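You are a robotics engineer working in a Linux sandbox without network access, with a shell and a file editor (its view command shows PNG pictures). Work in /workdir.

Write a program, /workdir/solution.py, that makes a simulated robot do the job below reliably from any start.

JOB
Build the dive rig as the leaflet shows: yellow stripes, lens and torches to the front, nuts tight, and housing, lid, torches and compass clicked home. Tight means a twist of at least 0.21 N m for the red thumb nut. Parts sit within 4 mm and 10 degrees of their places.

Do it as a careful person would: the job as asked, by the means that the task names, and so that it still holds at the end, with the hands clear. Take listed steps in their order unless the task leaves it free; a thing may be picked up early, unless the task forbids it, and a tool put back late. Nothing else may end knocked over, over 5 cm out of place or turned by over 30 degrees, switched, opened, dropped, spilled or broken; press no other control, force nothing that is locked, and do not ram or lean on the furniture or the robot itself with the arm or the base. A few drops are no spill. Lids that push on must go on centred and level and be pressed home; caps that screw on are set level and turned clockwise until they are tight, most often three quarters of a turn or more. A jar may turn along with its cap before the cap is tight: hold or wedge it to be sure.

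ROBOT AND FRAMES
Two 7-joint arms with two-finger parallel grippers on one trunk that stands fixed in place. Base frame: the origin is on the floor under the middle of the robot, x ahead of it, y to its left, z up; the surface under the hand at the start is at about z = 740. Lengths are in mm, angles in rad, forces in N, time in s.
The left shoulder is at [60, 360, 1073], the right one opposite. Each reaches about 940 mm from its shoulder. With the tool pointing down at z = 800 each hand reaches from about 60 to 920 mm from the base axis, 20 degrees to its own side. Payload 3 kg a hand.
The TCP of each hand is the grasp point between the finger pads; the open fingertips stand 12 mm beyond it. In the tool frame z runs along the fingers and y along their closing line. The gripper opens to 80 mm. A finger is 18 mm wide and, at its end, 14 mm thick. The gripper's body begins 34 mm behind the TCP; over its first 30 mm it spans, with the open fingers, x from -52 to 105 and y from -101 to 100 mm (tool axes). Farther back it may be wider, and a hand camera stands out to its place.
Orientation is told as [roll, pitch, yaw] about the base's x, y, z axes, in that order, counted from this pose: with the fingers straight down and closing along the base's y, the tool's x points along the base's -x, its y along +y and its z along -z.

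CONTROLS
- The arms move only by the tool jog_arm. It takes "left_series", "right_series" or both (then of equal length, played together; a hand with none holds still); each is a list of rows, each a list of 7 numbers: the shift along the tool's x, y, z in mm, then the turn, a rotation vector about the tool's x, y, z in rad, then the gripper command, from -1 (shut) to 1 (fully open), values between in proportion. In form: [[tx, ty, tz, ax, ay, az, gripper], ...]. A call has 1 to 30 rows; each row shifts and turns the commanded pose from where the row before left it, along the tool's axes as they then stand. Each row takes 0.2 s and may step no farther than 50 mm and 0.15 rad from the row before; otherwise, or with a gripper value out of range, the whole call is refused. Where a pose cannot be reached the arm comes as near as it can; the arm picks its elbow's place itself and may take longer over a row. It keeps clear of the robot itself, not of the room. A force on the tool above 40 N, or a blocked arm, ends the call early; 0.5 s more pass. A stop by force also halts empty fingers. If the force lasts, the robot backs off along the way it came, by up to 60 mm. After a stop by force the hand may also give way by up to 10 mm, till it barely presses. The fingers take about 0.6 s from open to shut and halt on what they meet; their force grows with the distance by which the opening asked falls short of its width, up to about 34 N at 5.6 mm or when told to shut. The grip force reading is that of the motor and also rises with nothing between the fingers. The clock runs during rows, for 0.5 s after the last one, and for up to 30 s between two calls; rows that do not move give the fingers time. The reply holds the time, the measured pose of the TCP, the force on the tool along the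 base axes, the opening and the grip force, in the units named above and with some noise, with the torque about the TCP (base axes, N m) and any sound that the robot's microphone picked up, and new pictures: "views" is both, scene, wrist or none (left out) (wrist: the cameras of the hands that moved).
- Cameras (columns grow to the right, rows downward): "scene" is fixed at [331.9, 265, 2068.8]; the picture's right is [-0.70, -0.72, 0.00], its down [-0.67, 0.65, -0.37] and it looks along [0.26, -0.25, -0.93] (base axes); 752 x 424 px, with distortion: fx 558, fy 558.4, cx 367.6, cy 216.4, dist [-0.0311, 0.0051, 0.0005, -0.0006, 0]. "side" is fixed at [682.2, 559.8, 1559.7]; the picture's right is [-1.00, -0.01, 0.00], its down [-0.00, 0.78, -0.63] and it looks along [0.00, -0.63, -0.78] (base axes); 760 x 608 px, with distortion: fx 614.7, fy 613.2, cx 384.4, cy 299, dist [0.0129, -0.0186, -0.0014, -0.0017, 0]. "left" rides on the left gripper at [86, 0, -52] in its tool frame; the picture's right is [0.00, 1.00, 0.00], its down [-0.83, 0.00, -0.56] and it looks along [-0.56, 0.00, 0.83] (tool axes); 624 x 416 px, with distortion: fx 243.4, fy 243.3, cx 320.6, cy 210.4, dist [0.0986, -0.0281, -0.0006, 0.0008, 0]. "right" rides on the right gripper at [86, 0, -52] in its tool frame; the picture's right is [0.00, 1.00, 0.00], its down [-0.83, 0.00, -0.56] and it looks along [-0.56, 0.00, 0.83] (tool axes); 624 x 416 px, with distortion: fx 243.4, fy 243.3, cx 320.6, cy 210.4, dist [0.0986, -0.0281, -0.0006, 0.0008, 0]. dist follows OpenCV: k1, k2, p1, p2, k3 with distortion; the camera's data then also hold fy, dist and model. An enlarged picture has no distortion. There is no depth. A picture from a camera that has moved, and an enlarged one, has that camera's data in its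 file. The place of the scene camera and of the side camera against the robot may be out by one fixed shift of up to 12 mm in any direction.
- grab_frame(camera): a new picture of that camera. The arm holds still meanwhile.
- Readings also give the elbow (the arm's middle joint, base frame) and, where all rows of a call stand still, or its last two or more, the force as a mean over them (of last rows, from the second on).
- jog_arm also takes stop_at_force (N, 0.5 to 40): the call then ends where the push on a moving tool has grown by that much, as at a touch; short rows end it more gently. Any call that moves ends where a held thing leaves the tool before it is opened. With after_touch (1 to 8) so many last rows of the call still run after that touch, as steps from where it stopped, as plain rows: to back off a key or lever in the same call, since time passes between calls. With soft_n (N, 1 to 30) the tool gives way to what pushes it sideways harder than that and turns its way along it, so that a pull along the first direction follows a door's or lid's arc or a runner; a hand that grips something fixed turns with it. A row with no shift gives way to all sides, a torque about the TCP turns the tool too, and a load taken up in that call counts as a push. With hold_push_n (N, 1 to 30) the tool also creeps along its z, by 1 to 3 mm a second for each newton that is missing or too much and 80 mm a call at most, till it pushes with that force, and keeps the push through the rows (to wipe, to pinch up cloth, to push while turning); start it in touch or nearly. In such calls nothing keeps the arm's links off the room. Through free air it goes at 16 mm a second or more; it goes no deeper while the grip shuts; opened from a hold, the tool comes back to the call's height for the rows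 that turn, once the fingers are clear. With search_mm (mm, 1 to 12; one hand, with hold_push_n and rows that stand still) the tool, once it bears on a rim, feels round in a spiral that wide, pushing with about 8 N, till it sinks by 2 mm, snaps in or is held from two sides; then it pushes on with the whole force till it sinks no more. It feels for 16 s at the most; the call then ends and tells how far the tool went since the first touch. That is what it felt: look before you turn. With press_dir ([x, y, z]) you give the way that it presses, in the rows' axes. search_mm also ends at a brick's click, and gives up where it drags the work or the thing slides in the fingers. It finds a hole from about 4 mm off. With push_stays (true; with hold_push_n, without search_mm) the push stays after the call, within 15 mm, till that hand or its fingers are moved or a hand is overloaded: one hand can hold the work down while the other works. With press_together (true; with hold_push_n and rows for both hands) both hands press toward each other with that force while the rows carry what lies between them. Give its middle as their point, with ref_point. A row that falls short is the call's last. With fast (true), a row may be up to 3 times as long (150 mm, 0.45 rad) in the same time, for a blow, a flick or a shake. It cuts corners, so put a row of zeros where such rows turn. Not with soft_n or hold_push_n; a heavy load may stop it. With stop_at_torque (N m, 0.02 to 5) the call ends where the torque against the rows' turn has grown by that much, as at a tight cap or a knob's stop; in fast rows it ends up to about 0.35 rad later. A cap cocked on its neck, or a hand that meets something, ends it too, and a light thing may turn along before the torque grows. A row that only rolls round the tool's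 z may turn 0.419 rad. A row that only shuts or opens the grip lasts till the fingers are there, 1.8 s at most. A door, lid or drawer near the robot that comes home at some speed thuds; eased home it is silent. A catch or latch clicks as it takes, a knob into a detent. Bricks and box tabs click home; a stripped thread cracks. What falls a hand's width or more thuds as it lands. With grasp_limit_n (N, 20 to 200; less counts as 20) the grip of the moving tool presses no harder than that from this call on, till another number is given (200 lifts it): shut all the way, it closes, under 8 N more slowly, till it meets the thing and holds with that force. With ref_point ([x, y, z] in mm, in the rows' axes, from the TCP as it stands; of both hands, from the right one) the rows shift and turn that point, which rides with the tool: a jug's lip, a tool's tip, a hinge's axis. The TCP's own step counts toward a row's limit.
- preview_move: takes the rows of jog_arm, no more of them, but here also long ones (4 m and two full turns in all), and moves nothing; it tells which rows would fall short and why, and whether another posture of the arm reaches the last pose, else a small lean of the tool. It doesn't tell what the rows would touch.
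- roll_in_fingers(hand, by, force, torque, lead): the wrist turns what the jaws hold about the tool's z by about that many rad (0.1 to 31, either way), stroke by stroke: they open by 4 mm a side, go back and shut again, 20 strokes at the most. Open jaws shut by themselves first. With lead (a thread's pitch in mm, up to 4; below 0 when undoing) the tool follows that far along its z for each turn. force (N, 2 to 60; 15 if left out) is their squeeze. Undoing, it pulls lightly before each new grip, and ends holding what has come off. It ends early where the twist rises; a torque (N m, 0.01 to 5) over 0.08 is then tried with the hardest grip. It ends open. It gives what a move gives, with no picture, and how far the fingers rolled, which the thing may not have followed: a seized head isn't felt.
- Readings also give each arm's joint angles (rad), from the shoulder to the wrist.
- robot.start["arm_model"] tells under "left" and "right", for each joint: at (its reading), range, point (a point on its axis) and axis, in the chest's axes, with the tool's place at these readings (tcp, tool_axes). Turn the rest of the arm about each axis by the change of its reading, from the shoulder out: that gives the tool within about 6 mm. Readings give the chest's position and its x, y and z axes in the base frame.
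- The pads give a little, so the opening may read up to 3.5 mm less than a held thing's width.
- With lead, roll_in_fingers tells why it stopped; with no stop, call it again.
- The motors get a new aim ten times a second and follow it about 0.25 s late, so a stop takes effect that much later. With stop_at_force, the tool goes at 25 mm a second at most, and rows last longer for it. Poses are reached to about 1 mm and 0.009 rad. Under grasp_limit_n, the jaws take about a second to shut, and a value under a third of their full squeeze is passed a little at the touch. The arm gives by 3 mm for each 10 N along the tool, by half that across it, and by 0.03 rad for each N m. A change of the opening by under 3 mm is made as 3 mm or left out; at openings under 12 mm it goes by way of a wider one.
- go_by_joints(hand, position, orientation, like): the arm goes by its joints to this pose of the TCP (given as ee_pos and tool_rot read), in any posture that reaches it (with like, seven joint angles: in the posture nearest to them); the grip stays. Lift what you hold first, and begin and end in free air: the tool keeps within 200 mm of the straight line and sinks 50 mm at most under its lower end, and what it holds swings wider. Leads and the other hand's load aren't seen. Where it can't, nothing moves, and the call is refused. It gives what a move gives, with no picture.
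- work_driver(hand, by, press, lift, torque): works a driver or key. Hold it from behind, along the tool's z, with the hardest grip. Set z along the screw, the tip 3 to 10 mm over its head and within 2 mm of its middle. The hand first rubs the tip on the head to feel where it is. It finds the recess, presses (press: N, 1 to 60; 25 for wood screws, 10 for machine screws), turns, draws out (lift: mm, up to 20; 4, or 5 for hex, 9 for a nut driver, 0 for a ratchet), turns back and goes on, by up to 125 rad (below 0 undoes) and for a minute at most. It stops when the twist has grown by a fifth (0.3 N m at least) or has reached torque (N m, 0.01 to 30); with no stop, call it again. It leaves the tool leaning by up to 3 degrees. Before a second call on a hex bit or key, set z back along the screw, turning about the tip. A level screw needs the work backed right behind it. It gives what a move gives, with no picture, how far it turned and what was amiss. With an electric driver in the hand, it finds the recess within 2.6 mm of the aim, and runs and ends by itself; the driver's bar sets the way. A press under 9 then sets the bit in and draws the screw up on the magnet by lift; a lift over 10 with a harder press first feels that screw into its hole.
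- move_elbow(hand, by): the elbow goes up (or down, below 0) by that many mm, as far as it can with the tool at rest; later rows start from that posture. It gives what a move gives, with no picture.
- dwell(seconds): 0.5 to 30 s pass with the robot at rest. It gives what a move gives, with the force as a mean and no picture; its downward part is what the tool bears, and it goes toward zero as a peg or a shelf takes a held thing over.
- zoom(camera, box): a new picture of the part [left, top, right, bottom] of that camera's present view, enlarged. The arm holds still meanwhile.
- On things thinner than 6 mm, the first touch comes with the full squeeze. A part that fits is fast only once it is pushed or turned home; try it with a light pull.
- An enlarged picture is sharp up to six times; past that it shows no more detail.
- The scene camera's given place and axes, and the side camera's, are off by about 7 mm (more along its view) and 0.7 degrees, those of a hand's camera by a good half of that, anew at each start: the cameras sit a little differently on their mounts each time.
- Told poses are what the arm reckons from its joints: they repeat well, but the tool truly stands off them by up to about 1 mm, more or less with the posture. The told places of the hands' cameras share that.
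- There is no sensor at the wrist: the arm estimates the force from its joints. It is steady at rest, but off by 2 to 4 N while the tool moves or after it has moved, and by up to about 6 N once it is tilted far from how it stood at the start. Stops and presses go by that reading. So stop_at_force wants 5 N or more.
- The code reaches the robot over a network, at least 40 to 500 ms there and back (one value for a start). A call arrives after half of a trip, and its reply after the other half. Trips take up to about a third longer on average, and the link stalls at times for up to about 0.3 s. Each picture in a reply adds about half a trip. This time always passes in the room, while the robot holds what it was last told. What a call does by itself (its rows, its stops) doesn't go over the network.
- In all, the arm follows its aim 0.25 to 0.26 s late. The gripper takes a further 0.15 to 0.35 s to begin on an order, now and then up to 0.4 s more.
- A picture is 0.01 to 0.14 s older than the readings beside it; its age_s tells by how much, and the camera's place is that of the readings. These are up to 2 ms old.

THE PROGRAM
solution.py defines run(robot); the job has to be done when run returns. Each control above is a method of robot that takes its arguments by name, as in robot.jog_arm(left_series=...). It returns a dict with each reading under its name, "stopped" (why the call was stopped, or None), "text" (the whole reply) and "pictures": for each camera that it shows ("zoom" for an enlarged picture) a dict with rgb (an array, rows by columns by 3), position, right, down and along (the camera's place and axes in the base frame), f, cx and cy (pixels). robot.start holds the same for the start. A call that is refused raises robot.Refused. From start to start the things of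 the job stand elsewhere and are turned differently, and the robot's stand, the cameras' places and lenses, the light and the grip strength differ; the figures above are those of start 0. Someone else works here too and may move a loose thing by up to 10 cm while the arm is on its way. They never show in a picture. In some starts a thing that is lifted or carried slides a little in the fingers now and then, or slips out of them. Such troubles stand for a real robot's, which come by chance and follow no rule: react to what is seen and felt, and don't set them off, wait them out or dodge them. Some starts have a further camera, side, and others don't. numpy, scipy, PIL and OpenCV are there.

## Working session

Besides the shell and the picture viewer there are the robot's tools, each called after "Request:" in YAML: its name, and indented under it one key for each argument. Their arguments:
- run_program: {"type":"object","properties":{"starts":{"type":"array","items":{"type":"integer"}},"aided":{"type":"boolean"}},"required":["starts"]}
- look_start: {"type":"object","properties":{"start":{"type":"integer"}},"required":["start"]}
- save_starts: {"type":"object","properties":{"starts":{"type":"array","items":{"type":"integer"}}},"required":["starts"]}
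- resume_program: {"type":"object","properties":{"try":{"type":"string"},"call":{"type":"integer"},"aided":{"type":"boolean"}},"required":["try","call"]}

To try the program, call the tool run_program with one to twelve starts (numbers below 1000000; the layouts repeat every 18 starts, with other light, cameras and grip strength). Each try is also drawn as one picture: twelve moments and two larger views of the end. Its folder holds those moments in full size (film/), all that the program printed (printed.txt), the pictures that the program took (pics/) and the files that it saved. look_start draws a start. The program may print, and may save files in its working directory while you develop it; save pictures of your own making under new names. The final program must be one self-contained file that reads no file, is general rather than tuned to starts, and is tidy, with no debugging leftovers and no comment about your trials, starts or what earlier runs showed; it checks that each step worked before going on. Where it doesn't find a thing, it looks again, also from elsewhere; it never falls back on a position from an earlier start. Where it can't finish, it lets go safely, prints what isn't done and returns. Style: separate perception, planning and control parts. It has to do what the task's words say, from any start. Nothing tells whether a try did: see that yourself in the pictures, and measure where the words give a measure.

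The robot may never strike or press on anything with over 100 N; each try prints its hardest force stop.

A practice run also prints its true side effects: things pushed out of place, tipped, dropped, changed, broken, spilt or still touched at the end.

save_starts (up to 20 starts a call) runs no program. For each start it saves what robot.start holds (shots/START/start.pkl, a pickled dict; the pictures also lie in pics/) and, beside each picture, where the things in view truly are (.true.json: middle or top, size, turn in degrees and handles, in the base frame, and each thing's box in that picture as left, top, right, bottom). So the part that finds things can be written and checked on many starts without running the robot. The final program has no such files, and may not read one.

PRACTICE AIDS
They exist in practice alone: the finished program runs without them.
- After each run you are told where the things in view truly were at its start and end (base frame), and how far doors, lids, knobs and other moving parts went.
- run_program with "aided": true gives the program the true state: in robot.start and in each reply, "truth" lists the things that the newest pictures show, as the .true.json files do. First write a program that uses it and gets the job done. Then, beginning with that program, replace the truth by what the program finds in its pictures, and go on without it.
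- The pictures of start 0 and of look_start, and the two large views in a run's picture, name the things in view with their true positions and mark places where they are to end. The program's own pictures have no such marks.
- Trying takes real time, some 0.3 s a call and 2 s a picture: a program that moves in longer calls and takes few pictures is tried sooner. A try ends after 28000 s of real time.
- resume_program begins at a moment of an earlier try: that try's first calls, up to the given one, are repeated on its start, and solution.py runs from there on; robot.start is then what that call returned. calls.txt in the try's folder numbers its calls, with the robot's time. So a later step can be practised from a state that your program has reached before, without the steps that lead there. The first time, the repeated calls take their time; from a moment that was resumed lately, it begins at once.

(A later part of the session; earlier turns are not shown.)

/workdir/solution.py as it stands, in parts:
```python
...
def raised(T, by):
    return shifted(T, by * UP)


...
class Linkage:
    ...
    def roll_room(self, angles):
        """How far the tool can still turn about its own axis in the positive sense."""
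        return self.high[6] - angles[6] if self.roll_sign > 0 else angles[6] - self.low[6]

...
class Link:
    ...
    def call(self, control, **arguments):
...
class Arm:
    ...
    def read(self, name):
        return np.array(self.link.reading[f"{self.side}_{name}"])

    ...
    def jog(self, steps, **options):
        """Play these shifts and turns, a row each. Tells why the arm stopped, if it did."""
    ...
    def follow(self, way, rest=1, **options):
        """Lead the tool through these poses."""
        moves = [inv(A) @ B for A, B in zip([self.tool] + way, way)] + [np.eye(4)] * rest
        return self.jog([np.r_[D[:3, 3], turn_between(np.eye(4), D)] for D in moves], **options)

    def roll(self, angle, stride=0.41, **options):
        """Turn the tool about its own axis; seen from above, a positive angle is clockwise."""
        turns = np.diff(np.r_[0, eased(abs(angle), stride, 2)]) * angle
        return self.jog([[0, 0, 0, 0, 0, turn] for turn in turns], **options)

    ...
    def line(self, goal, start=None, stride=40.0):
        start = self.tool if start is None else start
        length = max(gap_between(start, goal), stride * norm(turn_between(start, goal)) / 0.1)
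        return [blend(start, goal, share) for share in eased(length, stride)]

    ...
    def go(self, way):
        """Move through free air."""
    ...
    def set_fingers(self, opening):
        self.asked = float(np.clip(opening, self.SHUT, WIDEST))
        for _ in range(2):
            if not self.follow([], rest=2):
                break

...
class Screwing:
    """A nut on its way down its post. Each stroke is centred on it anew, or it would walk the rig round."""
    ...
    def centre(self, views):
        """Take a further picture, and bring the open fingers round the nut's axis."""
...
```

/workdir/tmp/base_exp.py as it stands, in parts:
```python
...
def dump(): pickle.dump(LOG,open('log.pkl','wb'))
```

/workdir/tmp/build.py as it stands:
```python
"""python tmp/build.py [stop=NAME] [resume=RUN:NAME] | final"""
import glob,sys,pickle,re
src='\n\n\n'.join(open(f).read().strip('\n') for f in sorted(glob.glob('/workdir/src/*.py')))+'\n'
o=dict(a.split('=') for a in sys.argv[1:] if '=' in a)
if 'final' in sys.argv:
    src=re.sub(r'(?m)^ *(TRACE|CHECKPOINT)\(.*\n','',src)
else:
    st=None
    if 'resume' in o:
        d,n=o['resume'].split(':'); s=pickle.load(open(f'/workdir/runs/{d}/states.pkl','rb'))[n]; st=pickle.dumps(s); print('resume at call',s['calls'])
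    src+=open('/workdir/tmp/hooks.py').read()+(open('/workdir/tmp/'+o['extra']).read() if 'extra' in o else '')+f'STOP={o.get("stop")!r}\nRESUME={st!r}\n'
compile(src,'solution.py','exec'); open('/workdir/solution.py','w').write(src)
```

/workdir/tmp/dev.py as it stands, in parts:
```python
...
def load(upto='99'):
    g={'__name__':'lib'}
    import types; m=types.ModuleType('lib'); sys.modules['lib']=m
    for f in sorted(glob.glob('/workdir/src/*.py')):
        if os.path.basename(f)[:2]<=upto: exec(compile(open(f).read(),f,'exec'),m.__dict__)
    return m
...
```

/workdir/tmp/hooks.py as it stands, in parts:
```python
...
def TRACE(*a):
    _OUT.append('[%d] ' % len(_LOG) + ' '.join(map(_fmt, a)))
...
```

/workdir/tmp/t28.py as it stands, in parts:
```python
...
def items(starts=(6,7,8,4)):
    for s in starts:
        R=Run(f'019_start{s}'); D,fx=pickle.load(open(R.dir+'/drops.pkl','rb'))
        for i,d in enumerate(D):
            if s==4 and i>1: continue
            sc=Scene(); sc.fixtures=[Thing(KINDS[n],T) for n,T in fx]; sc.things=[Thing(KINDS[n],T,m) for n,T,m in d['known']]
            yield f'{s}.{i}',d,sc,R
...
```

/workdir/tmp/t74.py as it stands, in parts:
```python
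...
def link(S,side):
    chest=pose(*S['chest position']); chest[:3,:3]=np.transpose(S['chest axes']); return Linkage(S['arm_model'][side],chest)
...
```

```bash
cd /workdir && cat tmp/t23.py | head -30; cat tmp/x_once.py tmp/x_short.py; python3 - <<'E'
import pickle,glob
for f in sorted(glob.glob('runs/0[01]*/log.pkl'))+sorted(glob.glob('runs/02[0-5]*/log.pkl')):
    try:
        x=pickle.load(open(f,'rb'))
    except Exception as e: print(f,'x',repr(e)[:50]); continue
    L=x[1] if isinstance(x,tuple) else x
    try: print(f,len(L),'truth',sum('truth' in r[-1] for r in L),'strokes',sum(1 for r in L if r[1].get('stop_at_torque')),'dwell',sum(r[0]=='dwell' for r in L))
    except Exception as e: print(f,'?',repr(e)[:50])
E
ls runs/00*; ls tmp/old; head -c 900 shots/0/*right.true.json 2>/dev/null || ls shots/0 shots/0/* | head
```

```text
from dev import *
import pickle
res=[]
for run in sys.argv[1:]:
    s,log,f=pickle.load(open(glob.glob(f'/workdir/runs/{run}*/log.pkl')[0],'rb'))
    last={h:None for h in ('left','right')}
    prev=s
    for n,k,r in log:
        if 'left_ee_pos' not in r: continue
        if n=='jog_arm':
            h='left' if 'left_series' in k else 'right'
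            T=meas(prev,h)
            for row in k[h+'_series']: T=T@twist(row[:6])
            M=meas(r,h); e=np.r_[M[:3,3]-T[:3,3],turn_between(T,M)*200]
            L=np.abs(np.array(k[h+'_series'])[:,:3]).sum(); ok=not r['stopped'] and abs(r[h+'_ft_force'][2])<4 and abs(prev[h+'_ft_force'][2])<4
            if ok and last[h] is not None: res.append(np.r_[last[h],e,L])
            last[h]=e if ok else None
        elif n not in('zoom','grab_frame'): last={h:None for h in last}
        prev=r
    q=np.array([r['left_wrist_torque'] for n,k,r in log if 'left_ee_pos' in r]); F=np.array([r['left_ft_force'] for n,k,r in log if 'left_ee_pos' in r])
    if run=='017': print('idle torque mean',q.mean(0),'sd',q.std(0),'diff sd',np.diff(q,axis=0).std(0)/2**.5,'force',F.std(0))
res=np.array(res)
for name,m in (('still',res[:,12]<.01),('short',(res[:,12]>.01)&(res[:,12]<30)),('long',res[:,12]>=30)):
    a=res[m]; print(name,len(a),'sd',a[:,6:12].std(0).round(2),'corr',[round(np.corrcoef(a[:,i],a[:,6+i])[0,1],2) for i in range(6)])
# development only: drop each listed part once, at a given offset from the bench, with the tool turned
_carry = Insertion.carry_out
def _drop(self):
    todo = DROPS.get(self.step.part)
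    if not todo: return _carry(self)
    dx, y, h, turn = todo.pop(0); arm = self.arm
    T = nudged(arm.tool, np.r_[0, 0, 0, turn]); T = placed(T, [self.scene.bench[0, 3] + dx, y, TABLE + h])
    self.work.travel(arm, T); arm.feel(T)
    arm.asked = 80.0; arm.follow([], rest=3); TRACE('DROPPED', self.part.pose[:3, 3].round())
    raise Trouble('dropped on purpose')
Insertion.carry_out = _drop
# development only: now and then pretend that an arm has fallen short at the end of a move
_go3 = Arm.go; _rng3 = []
def _go4(self, way):
    if not _rng3: _rng3.append(np.random.default_rng(int(abs(_START[0]['left_ee_pos'][1] * 1000)) + 5))
    _go3(self, way)
    if len(way) > 8 and _rng3[0].random() < (0.12 if self.load else 0.02):
        self.fell_short = True; self.linkage.shunned.append(way[-1]); TRACE('PRETEND', self.side, self.load and self.load.kind.name)
        raise Trouble('fell short on purpose')
Arm.go = _go4
runs/005_start0/log.pkl ? AttributeError("'str' object has no attribute 'get
runs/008_start0/log.pkl ? AttributeError("'str' object has no attribute 'get
runs/010_start0/log.pkl ? AttributeError("'str' object has no attribute 'get
runs/011_start1/log.pkl ? AttributeError("'str' object has no attribute 'get
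runs/011_start11/log.pkl ? AttributeError("'str' object has no attribute 'get
runs/011_start12/log.pkl ? AttributeError("'str' object has no attribute 'get
runs/011_start14/log.pkl ? AttributeError("'str' object has no attribute 'get
runs/011_start16/log.pkl ? AttributeError("'str' object has no attribute 'get
runs/011_start17/log.pkl ? AttributeError("'str' object has no attribute 'get
runs/011_start2/log.pkl ? AttributeError("'str' object has no attribute 'get
runs/011_start4/log.pkl ? AttributeError("'str' object has no attribute 'get
runs/011_start8/log.pkl ? AttributeError("'str' object has no attribute 'get
runs/011_start9/log.pkl ? AttributeError("'str' object has no attribute 'get
runs/012_start0/log.pkl 56 truth 0 strokes 0 dwell 0
runs/013_start0/log.pkl 15 truth 0 strokes 0 dwell 0
runs/014_start0/log.pkl 126 truth 0 strokes 0 dwell 0
runs/015_start0/log.pkl 256 truth 0 strokes 0 dwell 0
runs/016_start0/log.pkl 56 truth 0 strokes 0 dwell 0
runs/017_start0/log.pkl 303 truth 0 strokes 19 dwell 0
runs/018_start1/log.pkl 544 truth 0 strokes 14 dwell 0
runs/018_start2/log.pkl 600 truth 0 strokes 0 dwell 0
runs/018_start3/log.pkl 341 truth 0 strokes 0 dwell 0
runs/018_start5/log.pkl 529 truth 0 strokes 7 dwell 0
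runs/019_start4/log.pkl 313 truth 313 strokes 0 dwell 0
runs/019_start6/log.pkl 371 truth 371 strokes 0 dwell 0
runs/019_start7/log.pkl 305 truth 305 strokes 0 dwell 0
runs/019_start8/log.pkl 344 truth 344 strokes 0 dwell 0
runs/020_start1/log.pkl 563 truth 0 strokes 20 dwell 0
runs/020_start10/log.pkl 607 truth 0 strokes 21 dwell 0
runs/020_start11/log.pkl 568 truth 0 strokes 26 dwell 0
runs/020_start12/log.pkl 42 truth 0 strokes 0 dwell 0
runs/020_start13/log.pkl 109 truth 0 strokes 0 dwell 0
runs/020_start15/log.pkl 530 truth 0 strokes 20 dwell 0
runs/020_start5/log.pkl 158 truth 0 strokes 0 dwell 0
runs/020_start9/log.pkl 567 truth 0 strokes 20 dwell 0
runs/021_start1/log.pkl 105 truth 0 strokes 0 dwell 0
runs/022_start1/log.pkl 163 truth 0 strokes 0 dwell 0
runs/023_start20/log.pkl 628 truth 0 strokes 20 dwell 0
runs/023_start21/log.pkl 681 truth 0 strokes 20 dwell 0
runs/023_start23/log.pkl 595 truth 0 strokes 20 dwell 0
runs/023_start24/log.pkl 592 truth 0 strokes 20 dwell 0
runs/023_start25/log.pkl 609 truth 0 strokes 23 dwell 0
runs/023_start28/log.pkl 666 truth 0 strokes 28 dwell 0
runs/023_start30/log.pkl 621 truth 0 strokes 23 dwell 0
runs/023_start31/log.pkl 632 truth 0 strokes 20 dwell 0
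runs/024_start22/log.pkl 614 truth 0 strokes 21 dwell 0
runs/024_start26/log.pkl 599 truth 0 strokes 23 dwell 0
runs/024_start27/log.pkl 605 truth 0 strokes 22 dwell 0
runs/024_start29/log.pkl 602 truth 0 strokes 24 dwell 0
runs/024_start32/log.pkl 586 truth 0 strokes 20 dwell 0
runs/024_start33/log.pkl 566 truth 0 strokes 20 dwell 0
runs/024_start49/log.pkl 632 truth 0 strokes 20 dwell 0
runs/024_start67/log.pkl 618 truth 0 strokes 25 dwell 0
runs/025_start22/log.pkl 138 truth 0 strokes 0 dwell 0
runs/002_start0:
calls.txt
film
film.png
pics
printed.txt
solution.py

runs/003_start0:
calls.txt
film
film.png
full.png
pics
printed.txt
solution.py
z00.png
z01.png
z02.png
z10.png
z11.png
z12.png
z20.png
z21.png
z22.png

runs/004_start0:
bar1.png
bar2.png
calls.txt
camera.png
compass.png
film
film.png
filter.png
frame.png
grip.png
housing.png
housing3.png
leaf0.png
leaf1.png
lid.png
nut.png
pics
post.png
printed.txt
solution.py
torch.png
torch2.png
weight.png

runs/005_start0:
calls.txt
film
film.png
fing-1.png
fing0.png
fing1.png
fingz.png
fingz1.png
hand_back.png
hand_below.png
hand_front.png
hand_front_z.png
hand_side.png
hand_side_z.png
log.pkl
pics
printed.txt
solution.py
spin0.png
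spin1.png
spin2.png
spin3.png
spin4.png
spin5.png
spin6.png
spin7.png

runs/006_start0:
calls.txt
film
film.png
pics
printed.txt
solution.py

runs/007_start0:
calls.txt
film
film.png
pics
pre.png
printed.txt
solution.py

runs/008_start0:
bar_0.png
bar_1.png
bar_2.png
bar_3.png
barend_0.png
barend_1.png
barend_2.png
barend_3.png
baseL0.png
baseL1.png
baseL2.png
baseL3.png
baseL4.png
baseL5.png
baseL6.png
baseL7.png
baseR0.png
baseR1.png
baseR2.png
baseR3.png
baseR4.png
baseR5.png
baseR6.png
baseR7.png
calls.txt
camera_0.png
camera_1.png
camera_2.png
camera_3.png
compass_0.png
compass_1.png
compass_2.png
compass_3.png
film
film.png
filter_0.png
filter_1.png
filter_2.png
filter_3.png
float_0.png
float_1.png
float_2.png
float_3.png
grip_0.png
grip_1.png
grip_2.png
grip_3.png
held.png
housing_0.png
housing_1.png
housing_2.png
housing_3.png
lid_0.png
lid_1.png
lid_2.png
lid_3.png
log.pkl
nut_0.png
nut_1.png
nut_2.png
nut_3.png
pics
pre.png
printed.txt
solution.py
torch_0.png
torch_1.png
torch_2.png
torch_3.png
tray1_0.png
tray1_1.png
tray1_2.png
tray1_3.png
tray2_0.png
tray2_1.png
tray2_2.png
tray2_3.png
weight_0.png
weight_1.png
weight_2.png
weight_3.png
dev.py
t19.py
truth.py
shots/0/start.pkl

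shots/0:
pics
start.pkl

shots/0/pics:
000_left.json
000_left.png
000_left.true.json
```

```bash
cd /workdir && cat > tmp/t80.py <<'E'
import pickle,glob,os,numpy as np
out={}
for f in sorted(glob.glob('runs/0[34]*/log.pkl')):
    d=os.path.dirname(f)
    if os.path.basename(d)[:3] not in ('037','038','041','044','045'): continue
    S,L,_=pickle.load(open(f,'rb')); prev=S; rows=[]; idle=[]
    for i,(n,k,r) in enumerate(L):
        if 'left_ee_pos' not in r: continue
        if n=='jog_arm' and k.get('stop_at_torque'):
            h='left' if k.get('left_series') else 'right'
            rows.append((i,h,k['stop_at_torque'],r[h+'_joint angles'][6]-prev[h+'_joint angles'][6],bool(r['stopped']),prev[h+'_wrist_torque'][2],r[h+'_wrist_torque'][2],r[h+'_grip_force'],r[h+'_ee_pos'],r[h+'_ft_force'][2]))
        if n=='jog_arm' and k.get('right_series'): idle.append(r['left_wrist_torque'][2])
        prev=r
    out[d]=(rows,np.array(idle))
pickle.dump(out,open('tmp/strokes.pkl','wb'))
E
python3 tmp/t80.py && python3 - <<'E'
import pickle,numpy as np
O=pickle.load(open('/workdir/tmp/strokes.pkl','rb'))
for d,(rows,idle) in O.items():
    idle=idle[-150:]
    nuts=[[]]
    for a,b in zip(rows,rows[1:]+[None]):
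        nuts[-1].append(a)
        if b and abs(b[8][1]-a[8][1])>50: nuts.append([])
    s=''
    for n in nuts:
        k=next((j for j,r in enumerate(n) if r[4] or r[2]==0.38),len(n))
        s+=' | %.0f: '%sum(r[3] for r in n[:k])+' '.join(('H' if r[2]==0.38 else 'l')+'%.2f'%r[3]+('*' if r[4] else '') for r in n[k:])
    print(d[5:],'sd %.2f ac %.2f'%(idle.std(),np.corrcoef(idle[1:],idle[:-1])[0,1]),'g%.0f'%max([r[7] for r in rows]+[0]),s)
E
python3 - <<'E'
import pickle
S,L,_=pickle.load(open('/workdir/runs/019_start4/log.pkl','rb'))
r=[r for n,k,r in L if n=='grab_frame'][-1]; print(type(r['truth'])); print(str(r['truth'])[:1500])
E
```

```text
037_start58 sd 0.08 ac 0.72 g0  | 0: 
037_start60 sd 0.05 ac 0.90 g41  | 32: l0.71* H0.74 l1.14* H0.18* H0.34* | -32: l-2.97* H-0.07* H-0.07*
037_start61 sd 0.09 ac 0.80 g38  | 32: l3.12* H0.04* H0.03* | 35: l4.55* H0.38* H0.34*
037_start62 sd 0.05 ac 0.90 g40  | 32: l3.16* H0.06* H0.02* | 35: l3.45* H0.07* H0.01*
037_start63 sd 0.05 ac 0.87 g35  | 32: l2.95* H0.05* H0.73 l0.33* H0.04* H0.37* | 35: l3.10* H0.08* H0.10*
037_start64 sd 0.07 ac 0.60 g39  | 23: l0.30* H0.74 l4.63 l4.62 l3.79* H0.07* H0.03* | 35: l3.03* H0.15* H0.06*
037_start65 sd 0.03 ac 0.90 g40  | 32: l0.61* H0.73 l4.56 H0.04* H0.02* | 38: l0.02* H0.04* H0.14*
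037_start66 sd 0.07 ac 0.67 g36  | 37: l0.30* H0.48* H0.02* | -23: l-1.32* H-0.72 l-0.32* H-0.74 l-4.60 l-1.44* H-0.73 l-3.43* H-0.02* H-0.06*
044_start102 sd 0.06 ac 0.93 g28  | 32: l3.09* H0.04* H0.57* | 34: l3.11* H0.43* H0.68*
044_start103 sd 0.02 ac nan g0  | 0: 
044_start104 sd 0.03 ac 0.76 g39  | 32: l4.46* H0.58* H0.73 l4.61 H0.09* H0.16* | 35: l3.36* H0.31* H0.02*
044_start105 sd 0.10 ac 0.91 g37  | 28: l2.96* H0.75 l3.83* H0.29* H0.73 l4.63 H0.02* H0.73 l0.03* H0.50* H0.74 l0.39* H0.74 l0.40* H0.45* H0.02* | 30: l2.45* H0.80 l4.65* H0.12* H0.08*
044_start84 sd 0.05 ac 0.93 g30  | 23: l3.31* H0.74 l4.60 l3.64* H0.04* H0.01* | 24: l4.70* H0.77 l4.83 l2.16* H0.32* H0.16*
044_start92 sd 0.06 ac 0.87 g42  | 33: l2.73* H0.57* H0.09* | 35: l3.38* H0.08* H0.02*
044_start93 sd 0.06 ac 0.93 g40  | 28: l0.24* H0.75 l4.66 l3.14* H0.51* H0.04* | 35: l3.19* H0.10* H0.79 l1.23* H0.02* H0.54*
044_start95 sd 0.04 ac 0.89 g37  | 37: l0.23* H0.63* H0.01* | 34: l3.25* H0.02* H0.41*
044_start96 sd 0.05 ac 0.88 g40  | 32: l3.05* H0.07* H0.65* | 34: l2.22* H0.77 l0.53* H0.03* H0.33*
044_start97 sd 0.07 ac 0.87 g33  | 32: l2.52* H0.74 l0.54* H0.49* H0.03* | 25: l0.79* H0.79 l2.03* H0.78 l3.73* H0.79 l3.85* H0.11* H0.10*
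044_start98 sd 0.04 ac 0.93 g38  | 32: l3.04* H0.15* H0.02* | 35: l3.02* H0.12* H0.17*
044_start99 sd 0.06 ac 0.96 g44  | 32: l2.10* H0.73 l0.17* H0.13* H0.50* | 35: l3.01* H0.32* H0.01*
045_start102 sd 0.05 ac 0.88 g29  | 32: l3.11* H0.09* H0.73 l4.59 H0.42* H0.46* | 34: l3.11* H0.06* H0.54*
045_start103 sd 0.09 ac 0.87 g35  | 32: l1.15* H0.74 l0.95* H0.05* H0.02* | 34: l3.15* H0.06* H0.04*
045_start106 sd 0.07 ac 0.75 g34  | 32: l2.99* H0.04* H0.34* | 25: l0.41* H0.79 l4.96 l0.44* H0.79 l0.90* H0.79 l2.49* H0.80 l1.98* H0.43* H0.07*
045_start107 sd 0.10 ac 0.92 g44  | 33: l3.24* H0.12* H0.02* | 25: l0.54* H0.78 l4.92 l4.93 l1.81* H0.06* H0.02*
045_start108 sd 0.04 ac 0.80 g42  | 32: l3.18* H0.06* H0.02* | 34: l2.36* H0.77 l2.43* H0.09* H0.77 l0.05* H0.04* H0.03*
045_start109 sd 0.07 ac 0.83 g29  | 32: l3.08* H0.12* H0.73 l0.17* H0.72 l0.28* H0.06* H0.30* | 34: l3.01* H0.43* H0.05*
045_start112 sd 0.06 ac 0.83 g30  | 28: l3.92* H0.74 l2.79* H0.06* H0.08* | 35: l0.56* H0.79 l0.80* H0.78 l0.13* H0.09* H0.12*
045_start113 sd 0.05 ac 0.91 g39  | 32: l0.15* H0.74 l0.31* H0.74 l1.95* H0.04* H0.74 l0.04* H0.02* H0.02* | 24: l4.33* H0.77 l4.85 l2.84* H0.26* H0.06*
045_start118 sd 0.06 ac 0.82 g37  | 33: l3.15* H0.58* H0.01* | 35: l3.09* H0.05* H0.79 l1.20* H0.51* H0.55*
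045_start119 sd 0.04 ac 0.71 g39  | 27: l3.71* H0.72 l3.07* H0.10* H0.04* | 38: l0.38* H0.02* H0.01*
045_start120 sd 0.08 ac 0.83 g38  | 32: l2.94* H0.28* H0.01* | 34: l3.32* H0.17* H0.03*
045_start121 sd 0.10 ac 0.70 g36  | 32: l2.69* H0.46* H0.03* | 39: l0.10* H0.05* H0.02*
<class 'list'>
[]
numpy/lib/_function_base_impl.py:3065: RuntimeWarning: invalid value encountered in divide
  c /= stddev[:, None]
numpy/lib/_function_base_impl.py:3066: RuntimeWarning: invalid value encountered in divide
  c /= stddev[None, :]
```

```bash
cd /workdir && cat > tmp/x_twist.py <<'E'
# development only: measure the twist that a finished nut bears, and how far it truly turns under it
_screw = Screwing.carry_out; _NUTS = []
def _probe(self):
    _screw(self)
    arm = self.arm
    def note(tag):
        T = np.mean([arm.link.call('dwell', seconds=0.5)[arm.side + '_wrist_torque'][2] for _ in range(2)])
        r = arm.link.call('grab_frame', camera=arm.side)
        TRACE('TWIST', len(_NUTS), tag, 'Tz %.3f' % T, 'q7 %.3f' % arm.read('joint angles')[6], 'w', arm.width)
    _NUTS.append(1)
    views = []
    arm.set_fingers(36); self.centre(views)
    room = arm.linkage.roll_room(arm.read('joint angles')) - 0.35
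    if room < 0.8:
        arm.roll(room - 0.8); self.centre(views)
    note('open')
    arm.set_fingers(arm.SHUT); arm.follow([raised(arm.tool, -4)], rest=0); note('shut')
    for k in range(4):
        arm.jog([[0, 0, 0, 0, 0, 0.03]] * (1 if k < 2 else 3)); note('fwd%d' % k)
    arm.set_fingers(36); note('open')
    self.centre(views)
    arm.set_fingers(arm.SHUT); arm.follow([raised(arm.tool, -4)], rest=0); note('shut')
    for k in range(6):
        arm.jog([[0, 0, 0, 0, 0, -0.03]] * (1 if k < 3 else 3)); note('back%d' % k)
    arm.set_fingers(40); note('open')
    if len(_NUTS) == 2:
        arm.go(arm.line(raised(arm.tool, 60), stride=25)); raise SystemExit
Screwing.carry_out = _probe
E
python3 tmp/build.py extra=x_twist.py && tail -5 solution.py
```

```text
    if len(_NUTS) == 2:
        arm.go(arm.line(raised(arm.tool, 60), stride=25)); raise SystemExit
Screwing.carry_out = _probe
STOP=None
RESUME=None
```

Request:
run_program:
  starts: [102,109,112,118,105,96]
  aided: true

```text
start 102: the program ran to its end; ended at 1237 s after 645 calls; force stops 0; side effects: none; picture: runs/047_start102/film.png
truly, at the start (base frame, mm): blue rig base middle [715.0, 86.0, 805.0], turned -89.0 degrees; steel trim weight middle [603.0, 245.0, 746.0], turned 23.0 degrees; black hand grip middle [829.0, 449.0, 786.0], turned -90.0 degrees; steel trim weight middle [749.0, 345.0, 750.0], turned -23.0 degrees; black hand grip middle [821.0, 371.0, 786.0], turned -3.0 degrees; white rig camera middle [833.0, 316.0, 766.0], turned -174.0 degrees; orange slide filter middle [636.0, 332.0, 766.0], turned -90.0 degrees; blue top bar middle [723.0, -257.0, 771.0], turned 0.0 degrees; yellow float middle [741.0, -107.0, 766.0], turned -90.0 degrees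; yellow float middle [741.0, -175.0, 766.0], turned -90.0 degrees; open-top rig housing middle [750.0, 444.0, 763.0], turned -90.0 degrees; teal housing lid middle [625.0, 445.0, 752.0], turned -90.0 degrees; red thumb nut middle [665.0, -101.0, 752.0], turned -75.0 degrees; red thumb nut middle [673.0, -175.0, 752.0], turned -90.0 degrees; black dive torch middle [819.0, -113.0, 779.0], turned -90.0 degrees; black dive torch middle [819.0, -181.0, 779.0], turned -90.0 degrees
truly, at the end (base frame, mm): blue rig base middle [472.0, 0.0, 805.0], turned -89.0 degrees; steel trim weight middle [471.0, 92.0, 758.0], turned -51.0 degrees; black hand grip middle [473.0, -92.0, 806.0], turned 90.0 degrees; steel trim weight middle [473.0, -92.0, 758.0], turned 143.0 degrees; black hand grip middle [472.0, 92.0, 806.0], turned -2.0 degrees; white rig camera middle [475.0, 0.0, 778.0], turned -89.0 degrees; orange slide filter middle [452.0, 0.0, 785.0], turned -90.0 degrees; blue top bar middle [472.0, 1.0, 865.0], turned -89.0 degrees; yellow float middle [741.0, -107.0, 766.0], turned -90.0 degrees; yellow float middle [741.0, -175.0, 766.0], turned -90.0 degrees; open-top rig housing middle [471.0, 0.0, 771.0], turned -89.0 degrees; teal housing lid middle [476.0, 0.0, 798.0], turned -90.0 degrees; red thumb nut middle [473.0, -92.0, 864.0], turned 135.0 degrees; red thumb nut middle [471.0, 92.0, 864.0], turned -86.0 degrees; black dive torch middle [819.0, -113.0, 779.0], turned -90.0 degrees; black dive torch middle [819.0, -181.0, 779.0], turned -90.0 degrees
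calls 645 t 1237.2 cpu 125

start 109: the program ran to its end; ended at 1172 s after 657 calls; force stops 0; side effects: none; picture: runs/047_start109/film.png
truly, at the start (base frame, mm): blue rig base middle [728.0, 23.0, 805.0], turned -179.0 degrees; steel trim weight middle [810.0, 121.0, 746.0], turned -112.0 degrees; black hand grip middle [846.0, 308.0, 786.0], turned -148.0 degrees; steel trim weight middle [631.0, 123.0, 746.0], turned 47.0 degrees; black hand grip middle [709.0, 161.0, 782.0], turned -122.0 degrees; white rig camera middle [866.0, 118.0, 762.0], turned 92.0 degrees; orange slide filter middle [635.0, 234.0, 766.0], turned -92.0 degrees; blue top bar middle [723.0, -357.0, 771.0], turned 0.0 degrees; yellow float middle [686.0, -145.0, 762.0], turned 51.0 degrees; yellow float middle [741.0, -275.0, 766.0], turned -90.0 degrees; open-top rig housing middle [752.0, 342.0, 763.0], turned -92.0 degrees; teal housing lid middle [627.0, 346.0, 752.0], turned -92.0 degrees; red thumb nut middle [673.0, -207.0, 752.0], turned -90.0 degrees; red thumb nut middle [673.0, -275.0, 752.0], turned -90.0 degrees; black dive torch middle [819.0, -213.0, 779.0], turned -90.0 degrees; black dive torch middle [819.0, -281.0, 779.0], turned -90.0 degrees
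truly, at the end (base frame, mm): blue rig base middle [473.0, 1.0, 805.0], turned -90.0 degrees; steel trim weight middle [473.0, -91.0, 758.0], turned 113.0 degrees; black hand grip middle [473.0, -91.0, 806.0], turned 32.0 degrees; steel trim weight middle [473.0, 93.0, 758.0], turned 166.0 degrees; black hand grip middle [474.0, 93.0, 806.0], turned -122.0 degrees; white rig camera middle [477.0, 2.0, 778.0], turned -90.0 degrees; orange slide filter middle [454.0, 1.0, 785.0], turned -90.0 degrees; blue top bar middle [474.0, 0.0, 865.0], turned -90.0 degrees; yellow float middle [686.0, -145.0, 762.0], turned 51.0 degrees; yellow float middle [741.0, -275.0, 766.0], turned -90.0 degrees; open-top rig housing middle [472.0, 1.0, 771.0], turned -90.0 degrees; teal housing lid middle [477.0, 1.0, 798.0], turned -91.0 degrees; red thumb nut middle [472.0, -91.0, 864.0], turned -156.0 degrees; red thumb nut middle [474.0, 93.0, 864.0], turned -86.0 degrees; black dive torch middle [819.0, -213.0, 779.0], turned -90.0 degrees; black dive torch middle [819.0, -281.0, 779.0], turned -90.0 degrees
calls 657 t 1172.2 cpu 94

start 112: the program ran to its end; ended at 1125 s after 741 calls; force stops 0; side effects: none; picture: runs/047_start112/film.png
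truly, at the start (base frame, mm): blue rig base middle [625.0, -5.0, 805.0], turned 51.0 degrees; steel trim weight middle [771.0, 222.0, 750.0], turned -92.0 degrees; black hand grip middle [760.0, 343.0, 786.0], turned 22.0 degrees; steel trim weight middle [705.0, 225.0, 750.0], turned -92.0 degrees; black hand grip middle [649.0, 232.0, 786.0], turned 35.0 degrees; white rig camera middle [763.0, 133.0, 762.0], turned -93.0 degrees; orange slide filter middle [583.0, 233.0, 766.0], turned -92.0 degrees; blue top bar middle [626.0, -407.0, 767.0], turned -1.0 degrees; yellow float middle [798.0, -137.0, 762.0], turned -136.0 degrees; yellow float middle [686.0, -250.0, 766.0], turned -171.0 degrees; open-top rig housing middle [700.0, 341.0, 763.0], turned -92.0 degrees; teal housing lid middle [575.0, 345.0, 752.0], turned -92.0 degrees; red thumb nut middle [623.0, -205.0, 752.0], turned 14.0 degrees; red thumb nut middle [622.0, -283.0, 752.0], turned -88.0 degrees; black dive torch middle [766.0, -216.0, 779.0], turned -88.0 degrees; black dive torch middle [768.0, -284.0, 779.0], turned -88.0 degrees
truly, at the end (base frame, mm): blue rig base middle [420.0, 1.0, 805.0], turned -90.0 degrees; steel trim weight middle [420.0, -91.0, 758.0], turned -46.0 degrees; black hand grip middle [420.0, 94.0, 806.0], turned -98.0 degrees; steel trim weight middle [420.0, 93.0, 758.0], turned 43.0 degrees; black hand grip middle [420.0, -91.0, 806.0], turned 155.0 degrees; white rig camera middle [423.0, 1.0, 778.0], turned -90.0 degrees; orange slide filter middle [401.0, 0.0, 785.0], turned -90.0 degrees; blue top bar middle [420.0, 1.0, 865.0], turned -90.0 degrees; yellow float middle [798.0, -137.0, 762.0], turned -136.0 degrees; yellow float middle [686.0, -250.0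, 766.0], turned -171.0 degrees; open-top rig housing middle [419.0, 1.0, 771.0], turned -90.0 degrees; teal housing lid middle [424.0, 1.0, 798.0], turned -90.0 degrees; red thumb nut middle [420.0, -91.0, 864.0], turned -63.0 degrees; red thumb nut middle [419.0, 93.0, 864.0], turned -68.0 degrees; black dive torch middle [766.0, -216.0, 779.0], turned -88.0 degrees; black dive torch middle [768.0, -284.0, 779.0], turned -88.0 degrees
Trying again: the grip did not come up with the hand.
Trying again: the right arm did not get through (stopped in row 4 (right hand): the held thing left the tool; the commanded pose is now the measured one).
calls 741 t 1125.3 cpu 139

start 118: the program ran to its end; ended at 1096 s after 663 calls; force stops 0; side effects: none; picture: runs/047_start118/film.png
truly, at the start (base frame, mm): blue rig base middle [673.0, -14.0, 805.0], turned -175.0 degrees; steel trim weight middle [647.0, 216.0, 750.0], turned 83.0 degrees; black hand grip middle [766.0, 146.0, 782.0], turned -94.0 degrees; steel trim weight middle [725.0, 239.0, 750.0], turned -7.0 degrees; black hand grip middle [777.0, 285.0, 786.0], turned -90.0 degrees; white rig camera middle [635.0, 335.0, 766.0], turned -90.0 degrees; orange slide filter middle [585.0, 223.0, 766.0], turned -90.0 degrees; blue top bar middle [673.0, -357.0, 771.0], turned 0.0 degrees; yellow float middle [782.0, -134.0, 762.0], turned 9.0 degrees; yellow float middle [571.0, -122.0, 762.0], turned 77.0 degrees; open-top rig housing middle [698.0, 335.0, 763.0], turned -90.0 degrees; teal housing lid middle [573.0, 335.0, 752.0], turned -90.0 degrees; red thumb nut middle [623.0, -207.0, 752.0], turned -90.0 degrees; red thumb nut middle [623.0, -275.0, 752.0], turned -90.0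 degrees; black dive torch middle [769.0, -213.0, 779.0], turned -90.0 degrees; black dive torch middle [769.0, -281.0, 779.0], turned -90.0 degrees
truly, at the end (base frame, mm): blue rig base middle [420.0, -2.0, 805.0], turned -90.0 degrees; steel trim weight middle [420.0, 90.0, 758.0], turned 23.0 degrees; black hand grip middle [420.0, -93.0, 806.0], turned -94.0 degrees; steel trim weight middle [421.0, -94.0, 758.0], turned 0.0 degrees; black hand grip middle [420.0, 90.0, 806.0], turned -89.0 degrees; white rig camera middle [423.0, -3.0, 778.0], turned -90.0 degrees; orange slide filter middle [400.0, -2.0, 785.0], turned -90.0 degrees; blue top bar middle [420.0, -2.0, 865.0], turned -90.0 degrees; yellow float middle [782.0, -134.0, 762.0], turned 9.0 degrees; yellow float middle [571.0, -122.0, 762.0], turned 77.0 degrees; open-top rig housing middle [419.0, -2.0, 771.0], turned -90.0 degrees; teal housing lid middle [424.0, -2.0, 798.0], turned -90.0 degrees; red thumb nut middle [420.0, -94.0, 864.0], turned -153.0 degrees; red thumb nut middle [420.0, 90.0, 864.0], turned -78.0 degrees; black dive torch middle [769.0, -213.0, 779.0], turned -90.0 degrees; black dive torch middle [769.0, -281.0, 779.0], turned -90.0 degrees
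Trying again: the right arm did not get through (stopped in row 7 (right hand): the held thing left the tool; the commanded pose is now the measured one).
Trying again: the left arm did not get through (stopped in row 4 (left hand): the held thing left the tool; the commanded pose is now the measured one).
calls 663 t 1095.5 cpu 101

start 105: the program ran to its end; ended at 1056 s after 689 calls; force stops 0; side effects: none; picture: runs/047_start105/film.png
truly, at the start (base frame, mm): blue rig base middle [636.0, 36.0, 805.0], turned -132.0 degrees; steel trim weight middle [786.0, 120.0, 746.0], turned 11.0 degrees; black hand grip middle [795.0, 239.0, 786.0], turned -98.0 degrees; steel trim weight middle [674.0, 230.0, 750.0], turned 140.0 degrees; black hand grip middle [744.0, 196.0, 786.0], turned -2.0 degrees; white rig camera middle [635.0, 335.0, 766.0], turned -90.0 degrees; orange slide filter middle [585.0, 223.0, 766.0], turned -90.0 degrees; blue top bar middle [703.0, -362.0, 771.0], turned 8.0 degrees; yellow float middle [677.0, -138.0, 762.0], turned -179.0 degrees; yellow float middle [782.0, -119.0, 762.0], turned 166.0 degrees; open-top rig housing middle [698.0, 335.0, 763.0], turned -90.0 degrees; teal housing lid middle [573.0, 335.0, 752.0], turned -90.0 degrees; red thumb nut middle [623.0, -207.0, 752.0], turned -90.0 degrees; red thumb nut middle [623.0, -275.0, 752.0], turned -90.0 degrees; black dive torch middle [769.0, -213.0, 779.0], turned -90.0 degrees; black dive torch middle [769.0, -281.0, 779.0], turned -90.0 degrees
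truly, at the end (base frame, mm): blue rig base middle [421.0, 1.0, 805.0], turned -89.0 degrees; steel trim weight middle [420.0, 93.0, 758.0], turned 36.0 degrees; black hand grip middle [423.0, -90.0, 806.0], turned -98.0 degrees; steel trim weight middle [422.0, -91.0, 758.0], turned -9.0 degrees; black hand grip middle [420.0, 93.0, 806.0], turned -1.0 degrees; white rig camera middle [426.0, 2.0, 778.0], turned -90.0 degrees; orange slide filter middle [402.0, 1.0, 785.0], turned -89.0 degrees; blue top bar middle [422.0, 1.0, 865.0], turned -89.0 degrees; yellow float middle [677.0, -138.0, 762.0], turned -179.0 degrees; yellow float middle [782.0, -119.0, 762.0], turned 166.0 degrees; open-top rig housing middle [420.0, 1.0, 771.0], turned -89.0 degrees; teal housing lid middle [425.0, 1.0, 798.0], turned -89.0 degrees; red thumb nut middle [422.0, -91.0, 864.0], turned 154.0 degrees; red thumb nut middle [420.0, 93.0, 864.0], turned -140.0 degrees; black dive torch middle [769.0, -213.0, 779.0], turned -90.0 degrees; black dive torch middle [769.0, -281.0, 779.0], turned -90.0 degrees
calls 689 t 1055.8 cpu 92

start 96: the program ran to its end; ended at 1120 s after 630 calls; force stops 0; side effects: none; picture: runs/047_start96/film.png
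truly, at the start (base frame, mm): blue rig base middle [717.0, -74.0, 805.0], turned -93.0 degrees; steel trim weight middle [603.0, 93.0, 746.0], turned -44.0 degrees; black hand grip middle [836.0, 270.0, 786.0], turned -33.0 degrees; steel trim weight middle [752.0, 205.0, 750.0], turned 133.0 degrees; black hand grip middle [820.0, 68.0, 782.0], turned 120.0 degrees; white rig camera middle [694.0, 295.0, 766.0], turned -91.0 degrees; orange slide filter middle [643.0, 184.0, 766.0], turned -91.0 degrees; blue top bar middle [723.0, -407.0, 771.0], turned 0.0 degrees; yellow float middle [813.0, -188.0, 762.0], turned -26.0 degrees; yellow float middle [744.0, -301.0, 766.0], turned -154.0 degrees; open-top rig housing middle [757.0, 295.0, 763.0], turned -91.0 degrees; teal housing lid middle [632.0, 296.0, 752.0], turned -91.0 degrees; red thumb nut middle [684.0, -243.0, 752.0], turned 17.0 degrees; red thumb nut middle [673.0, -325.0, 752.0], turned -90.0 degrees; black dive torch middle [819.0, -263.0, 779.0], turned -90.0 degrees; black dive torch middle [819.0, -331.0, 779.0], turned -90.0 degrees
truly, at the end (base frame, mm): blue rig base middle [481.0, 2.0, 805.0], turned -90.0 degrees; steel trim weight middle [481.0, 94.0, 758.0], turned 71.0 degrees; black hand grip middle [481.0, 94.0, 806.0], turned 146.0 degrees; steel trim weight middle [481.0, -90.0, 758.0], turned 133.0 degrees; black hand grip middle [480.0, -90.0, 806.0], turned -60.0 degrees; white rig camera middle [485.0, 0.0, 778.0], turned -90.0 degrees; orange slide filter middle [461.0, 1.0, 785.0], turned -90.0 degrees; blue top bar middle [480.0, 1.0, 865.0], turned -90.0 degrees; yellow float middle [813.0, -188.0, 762.0], turned -26.0 degrees; yellow float middle [744.0, -301.0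, 766.0], turned -154.0 degrees; open-top rig housing middle [480.0, 2.0, 771.0], turned -90.0 degrees; teal housing lid middle [485.0, 1.0, 798.0], turned -90.0 degrees; red thumb nut middle [480.0, -90.0, 864.0], turned -123.0 degrees; red thumb nut middle [481.0, 94.0, 864.0], turned -116.0 degrees; black dive torch middle [819.0, -263.0, 779.0], turned -90.0 degrees; black dive torch middle [819.0, -331.0, 779.0], turned -90.0 degrees
calls 630 t 1119.8 cpu 84
```

```bash
cd /workdir && cp tmp/final_046.py solution.py && grep -h TWIST runs/047_start102/trace.txt | head -40
```

```text
[410] TWIST 1 open Tz 0.120 q7 0.047 w 35.50
[415] TWIST 1 shut Tz 0.165 q7 0.051 w 28.60
[419] TWIST 1 fwd0 Tz 0.320 q7 0.077 w 28.60
[423] TWIST 1 fwd1 Tz 0.275 q7 0.099 w 28.70
[427] TWIST 1 fwd2 Tz 0.240 q7 0.185 w 29.00
[431] TWIST 1 fwd3 Tz 0.240 q7 0.271 w 29.20
[435] TWIST 1 open Tz 0.160 q7 0.269 w 36.20
[442] TWIST 1 shut Tz 0.025 q7 0.279 w 29.20
[446] TWIST 1 back0 Tz -0.135 q7 0.258 w 29.20
[450] TWIST 1 back1 Tz -0.030 q7 0.229 w 29.20
[454] TWIST 1 back2 Tz -0.065 q7 0.197 w 29.20
[458] TWIST 1 back3 Tz 0.140 q7 0.113 w 28.70
[462] TWIST 1 back4 Tz -0.055 q7 0.038 w 28.60
[466] TWIST 1 back5 Tz -0.160 q7 -0.044 w 28.60
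[470] TWIST 1 open Tz -0.085 q7 -0.044 w 40.60
[584] TWIST 2 open Tz 0.015 q7 0.096 w 35.50
[589] TWIST 2 shut Tz 0.160 q7 0.091 w 28.60
[593] TWIST 2 fwd0 Tz 0.120 q7 0.112 w 28.60
[597] TWIST 2 fwd1 Tz 0.235 q7 0.141 w 28.60
[601] TWIST 2 fwd2 Tz 0.045 q7 0.229 w 29.00
[605] TWIST 2 fwd3 Tz 0.150 q7 0.321 w 29.20
[609] TWIST 2 open Tz 0.065 q7 0.319 w 36.20
[616] TWIST 2 shut Tz 0.045 q7 0.323 w 29.20
[620] TWIST 2 back0 Tz -0.015 q7 0.291 w 29.20
[624] TWIST 2 back1 Tz -0.005 q7 0.262 w 29.20
[628] TWIST 2 back2 Tz -0.060 q7 0.234 w 29.00
[632] TWIST 2 back3 Tz 0.240 q7 0.141 w 28.60
[636] TWIST 2 back4 Tz 0.020 q7 0.063 w 28.60
[640] TWIST 2 back5 Tz 0.025 q7 -0.024 w 28.60
[644] TWIST 2 open Tz -0.005 q7 -0.024 w 39.50
```

```bash
cd /workdir && cat > tmp/t81.py <<'E'
import pickle,glob,os,sys,re,numpy as np
for d in sorted(glob.glob('runs/%s*'%sys.argv[1])):
    S,L,_=pickle.load(open(d+'/log.pkl','rb')); print('=====',d)
    tw={int(m[1]):m[2] for m in re.finditer(r'\[(\d+)\] TWIST (.*)',open(d+'/trace.txt').read())}
    prev=S; last=None; on=False; h=None
    for i,(n,k,r) in enumerate(L):
        if n=='jog_arm' and k.get('stop_at_torque'):
            h='left' if k.get('left_series') else 'right'
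            dq=r[h+'_joint angles'][6]-prev[h+'_joint angles'][6]
            line='%d %s %.2f turned %4.0f deg%s Tz %.2f->%.2f g%.0f'%(i,h,k['stop_at_torque'],np.degrees(dq),'*' if r['stopped'] else ' ',prev[h+'_wrist_torque'][2],r[h+'_wrist_torque'][2],r[h+'_grip_force'])
            on=line
        if n=='grab_frame' and h and (on or i+1 in tw):
            p=np.array(prev[h+'_ee_pos'])
            def get(name):
                c=[t for t in r['truth'] if name in t['name']]
                c=sorted(c,key=lambda t:np.linalg.norm(np.array(t['middle'])-p))
                return c[0] if c else None
            nut,bar=get('nut'),get('bar')
            if '-k' in sys.argv: print(nut); sys.exit()
            key=[x for x in nut if 'turn' in x][0] if nut else None
            a=nut[key] if nut else np.nan; b=bar[key] if bar else np.nan
            da=(-(a-last)+180)%360-180 if last is not None else 0; last=a
            if not on or '0.45' not in on[:16] or '*' in on: print('%-62s'%((on or '')+' '+tw.get(i+1,'')),'| nut %6.1f (cw %6.1f) z %.1f bar %.1f'%(a,da,nut['middle'][2] if nut else 0,b))
            on=False
        if 'left_ee_pos' in r: prev=r
E
python3 tmp/t81.py 047_start102 -k; python3 tmp/t81.py 047
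```

```text
===== runs/047_start102
===== runs/047_start102Traceback (most recent call last):
  File "/workdir/tmp/t81.py", line 18, in <module>
    nut,bar=get('nut'),get('bar')
            ~~~^^^^^^^
  File "/workdir/tmp/t81.py", line 16, in get
    c=sorted(c,key=lambda t:np.linalg.norm(np.array(t['middle'])-p))
  File "/workdir/tmp/t81.py", line 16, in <lambda>
    c=sorted(c,key=lambda t:np.linalg.norm(np.array(t['middle'])-p))
                                                    ~^^^^^^^^^^
KeyError: 'middle'
Traceback (most recent call last):
  File "/workdir/tmp/t81.py", line 18, in <module>
    nut,bar=get('nut'),get('bar')
            ~~~^^^^^^^
  File "/workdir/tmp/t81.py", line 16, in get
    c=sorted(c,key=lambda t:np.linalg.norm(np.array(t['middle'])-p))
  File "/workdir/tmp/t81.py", line 16, in <lambda>
    c=sorted(c,key=lambda t:np.linalg.norm(np.array(t['middle'])-p))
                                                    ~^^^^^^^^^^
KeyError: 'middle'
```

```bash
cd /workdir && python3 - <<'E'
import pickle
S,L,_=pickle.load(open('/workdir/runs/047_start102/log.pkl','rb'))
for i in (405,409,414,418): print(i,L[i][0],[t for t in L[i][2]['truth'] if 'nut' in t['name'] or 'bar' in t['name']])
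print(L[417][2]['text'])
E
```

```text
405 grab_frame [{'name': 'blue top bar', 'centre': [472.0, 1.0, 865.0], 'size': [296.0, 36.0, 35.0], 'yaw': -90.0, 'tilt': 0, 'foot_top_z': [848.0, 883.0]}, {'name': 'red thumb nut', 'centre': [665.0, -101.0, 752.0], 'size': [30.0, 30.0, 16.0], 'yaw': -75.0, 'tilt': 0, 'foot_top_z': [744.0, 760.0]}, {'name': 'red thumb nut', 'centre': [472.0, 93.0, 864.0], 'size': [30.0, 30.0, 16.0], 'yaw': -90.0, 'tilt': 0, 'foot_top_z': [856.0, 872.0]}]
409 grab_frame [{'name': 'blue top bar', 'centre': [472.0, 1.0, 865.0], 'size': [296.0, 36.0, 35.0], 'yaw': -90.0, 'tilt': 0, 'foot_top_z': [848.0, 883.0]}, {'name': 'red thumb nut', 'centre': [665.0, -101.0, 752.0], 'size': [30.0, 30.0, 16.0], 'yaw': -75.0, 'tilt': 0, 'foot_top_z': [744.0, 760.0]}, {'name': 'red thumb nut', 'centre': [472.0, 93.0, 864.0], 'size': [30.0, 30.0, 16.0], 'yaw': -90.0, 'tilt': 0, 'foot_top_z': [856.0, 872.0]}]
414 grab_frame [{'name': 'blue top bar', 'centre': [472.0, 1.0, 865.0], 'size': [296.0, 36.0, 35.0], 'yaw': -90.0, 'tilt': 0, 'foot_top_z': [848.0, 883.0]}, {'name': 'red thumb nut', 'centre': [665.0, -101.0, 752.0], 'size': [30.0, 30.0, 16.0], 'yaw': -75.0, 'tilt': 0, 'foot_top_z': [744.0, 760.0]}, {'name': 'red thumb nut', 'centre': [472.0, 93.0, 864.0], 'size': [30.0, 30.0, 16.0], 'yaw': -90.0, 'tilt': 0, 'foot_top_z': [856.0, 872.0]}]
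418 grab_frame [{'name': 'blue top bar', 'centre': [472.0, 1.0, 865.0], 'size': [296.0, 36.0, 35.0], 'yaw': -90.0, 'tilt': 0, 'foot_top_z': [848.0, 883.0]}, {'name': 'red thumb nut', 'centre': [665.0, -101.0, 752.0], 'size': [30.0, 30.0, 16.0], 'yaw': -75.0, 'tilt': 0, 'foot_top_z': [744.0, 760.0]}, {'name': 'red thumb nut', 'centre': [472.0, 93.0, 864.0], 'size': [30.0, 30.0, 16.0], 'yaw': -90.0, 'tilt': 0, 'foot_top_z': [856.0, 872.0]}]
t: 903.4
left_ee_pos: [420.0, 399.5, 1059.9]
left_tool_rot: [-0.002, -0.004, 0.002]
left_ft_force: [-0.7, 1.9, -0.2]
left_mean force: [-0.61, 1.75, -0.33]
left_wrist_torque: [-0.21, 0.06, 0.19]
left_width: 37.4
left_grip_force: 0.1
left_joint angles: [-0.099, -0.572, -0.01, 2.656, -0.005, 1.054, -0.105]
left_elbow: [-41.1, 351.0, 1383.0]
right_ee_pos: [471.4, 92.2, 873.2]
right_tool_rot: [-0.002, -0.009, 0.727]
right_ft_force: [-2.1, -3.6, 5.2]
right_mean force: [-1.98, -3.37, 5.16]
right_wrist_torque: [0.28, -0.08, 0.38]
right_width: 28.6
right_grip_force: 28.0
right_joint angles: [0.901, 0.454, -0.07, 1.993, 0.044, 0.689, 0.077]
right_elbow: [196.0, -197.0, 1321.1]
chest position: [-0.1, -0.1, 1073.1]
chest axes: [[1.0, 0.0, 0.0001], [0.0, 1.0, 0.0001], [-0.0001, -0.0001, 1.0]]
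```

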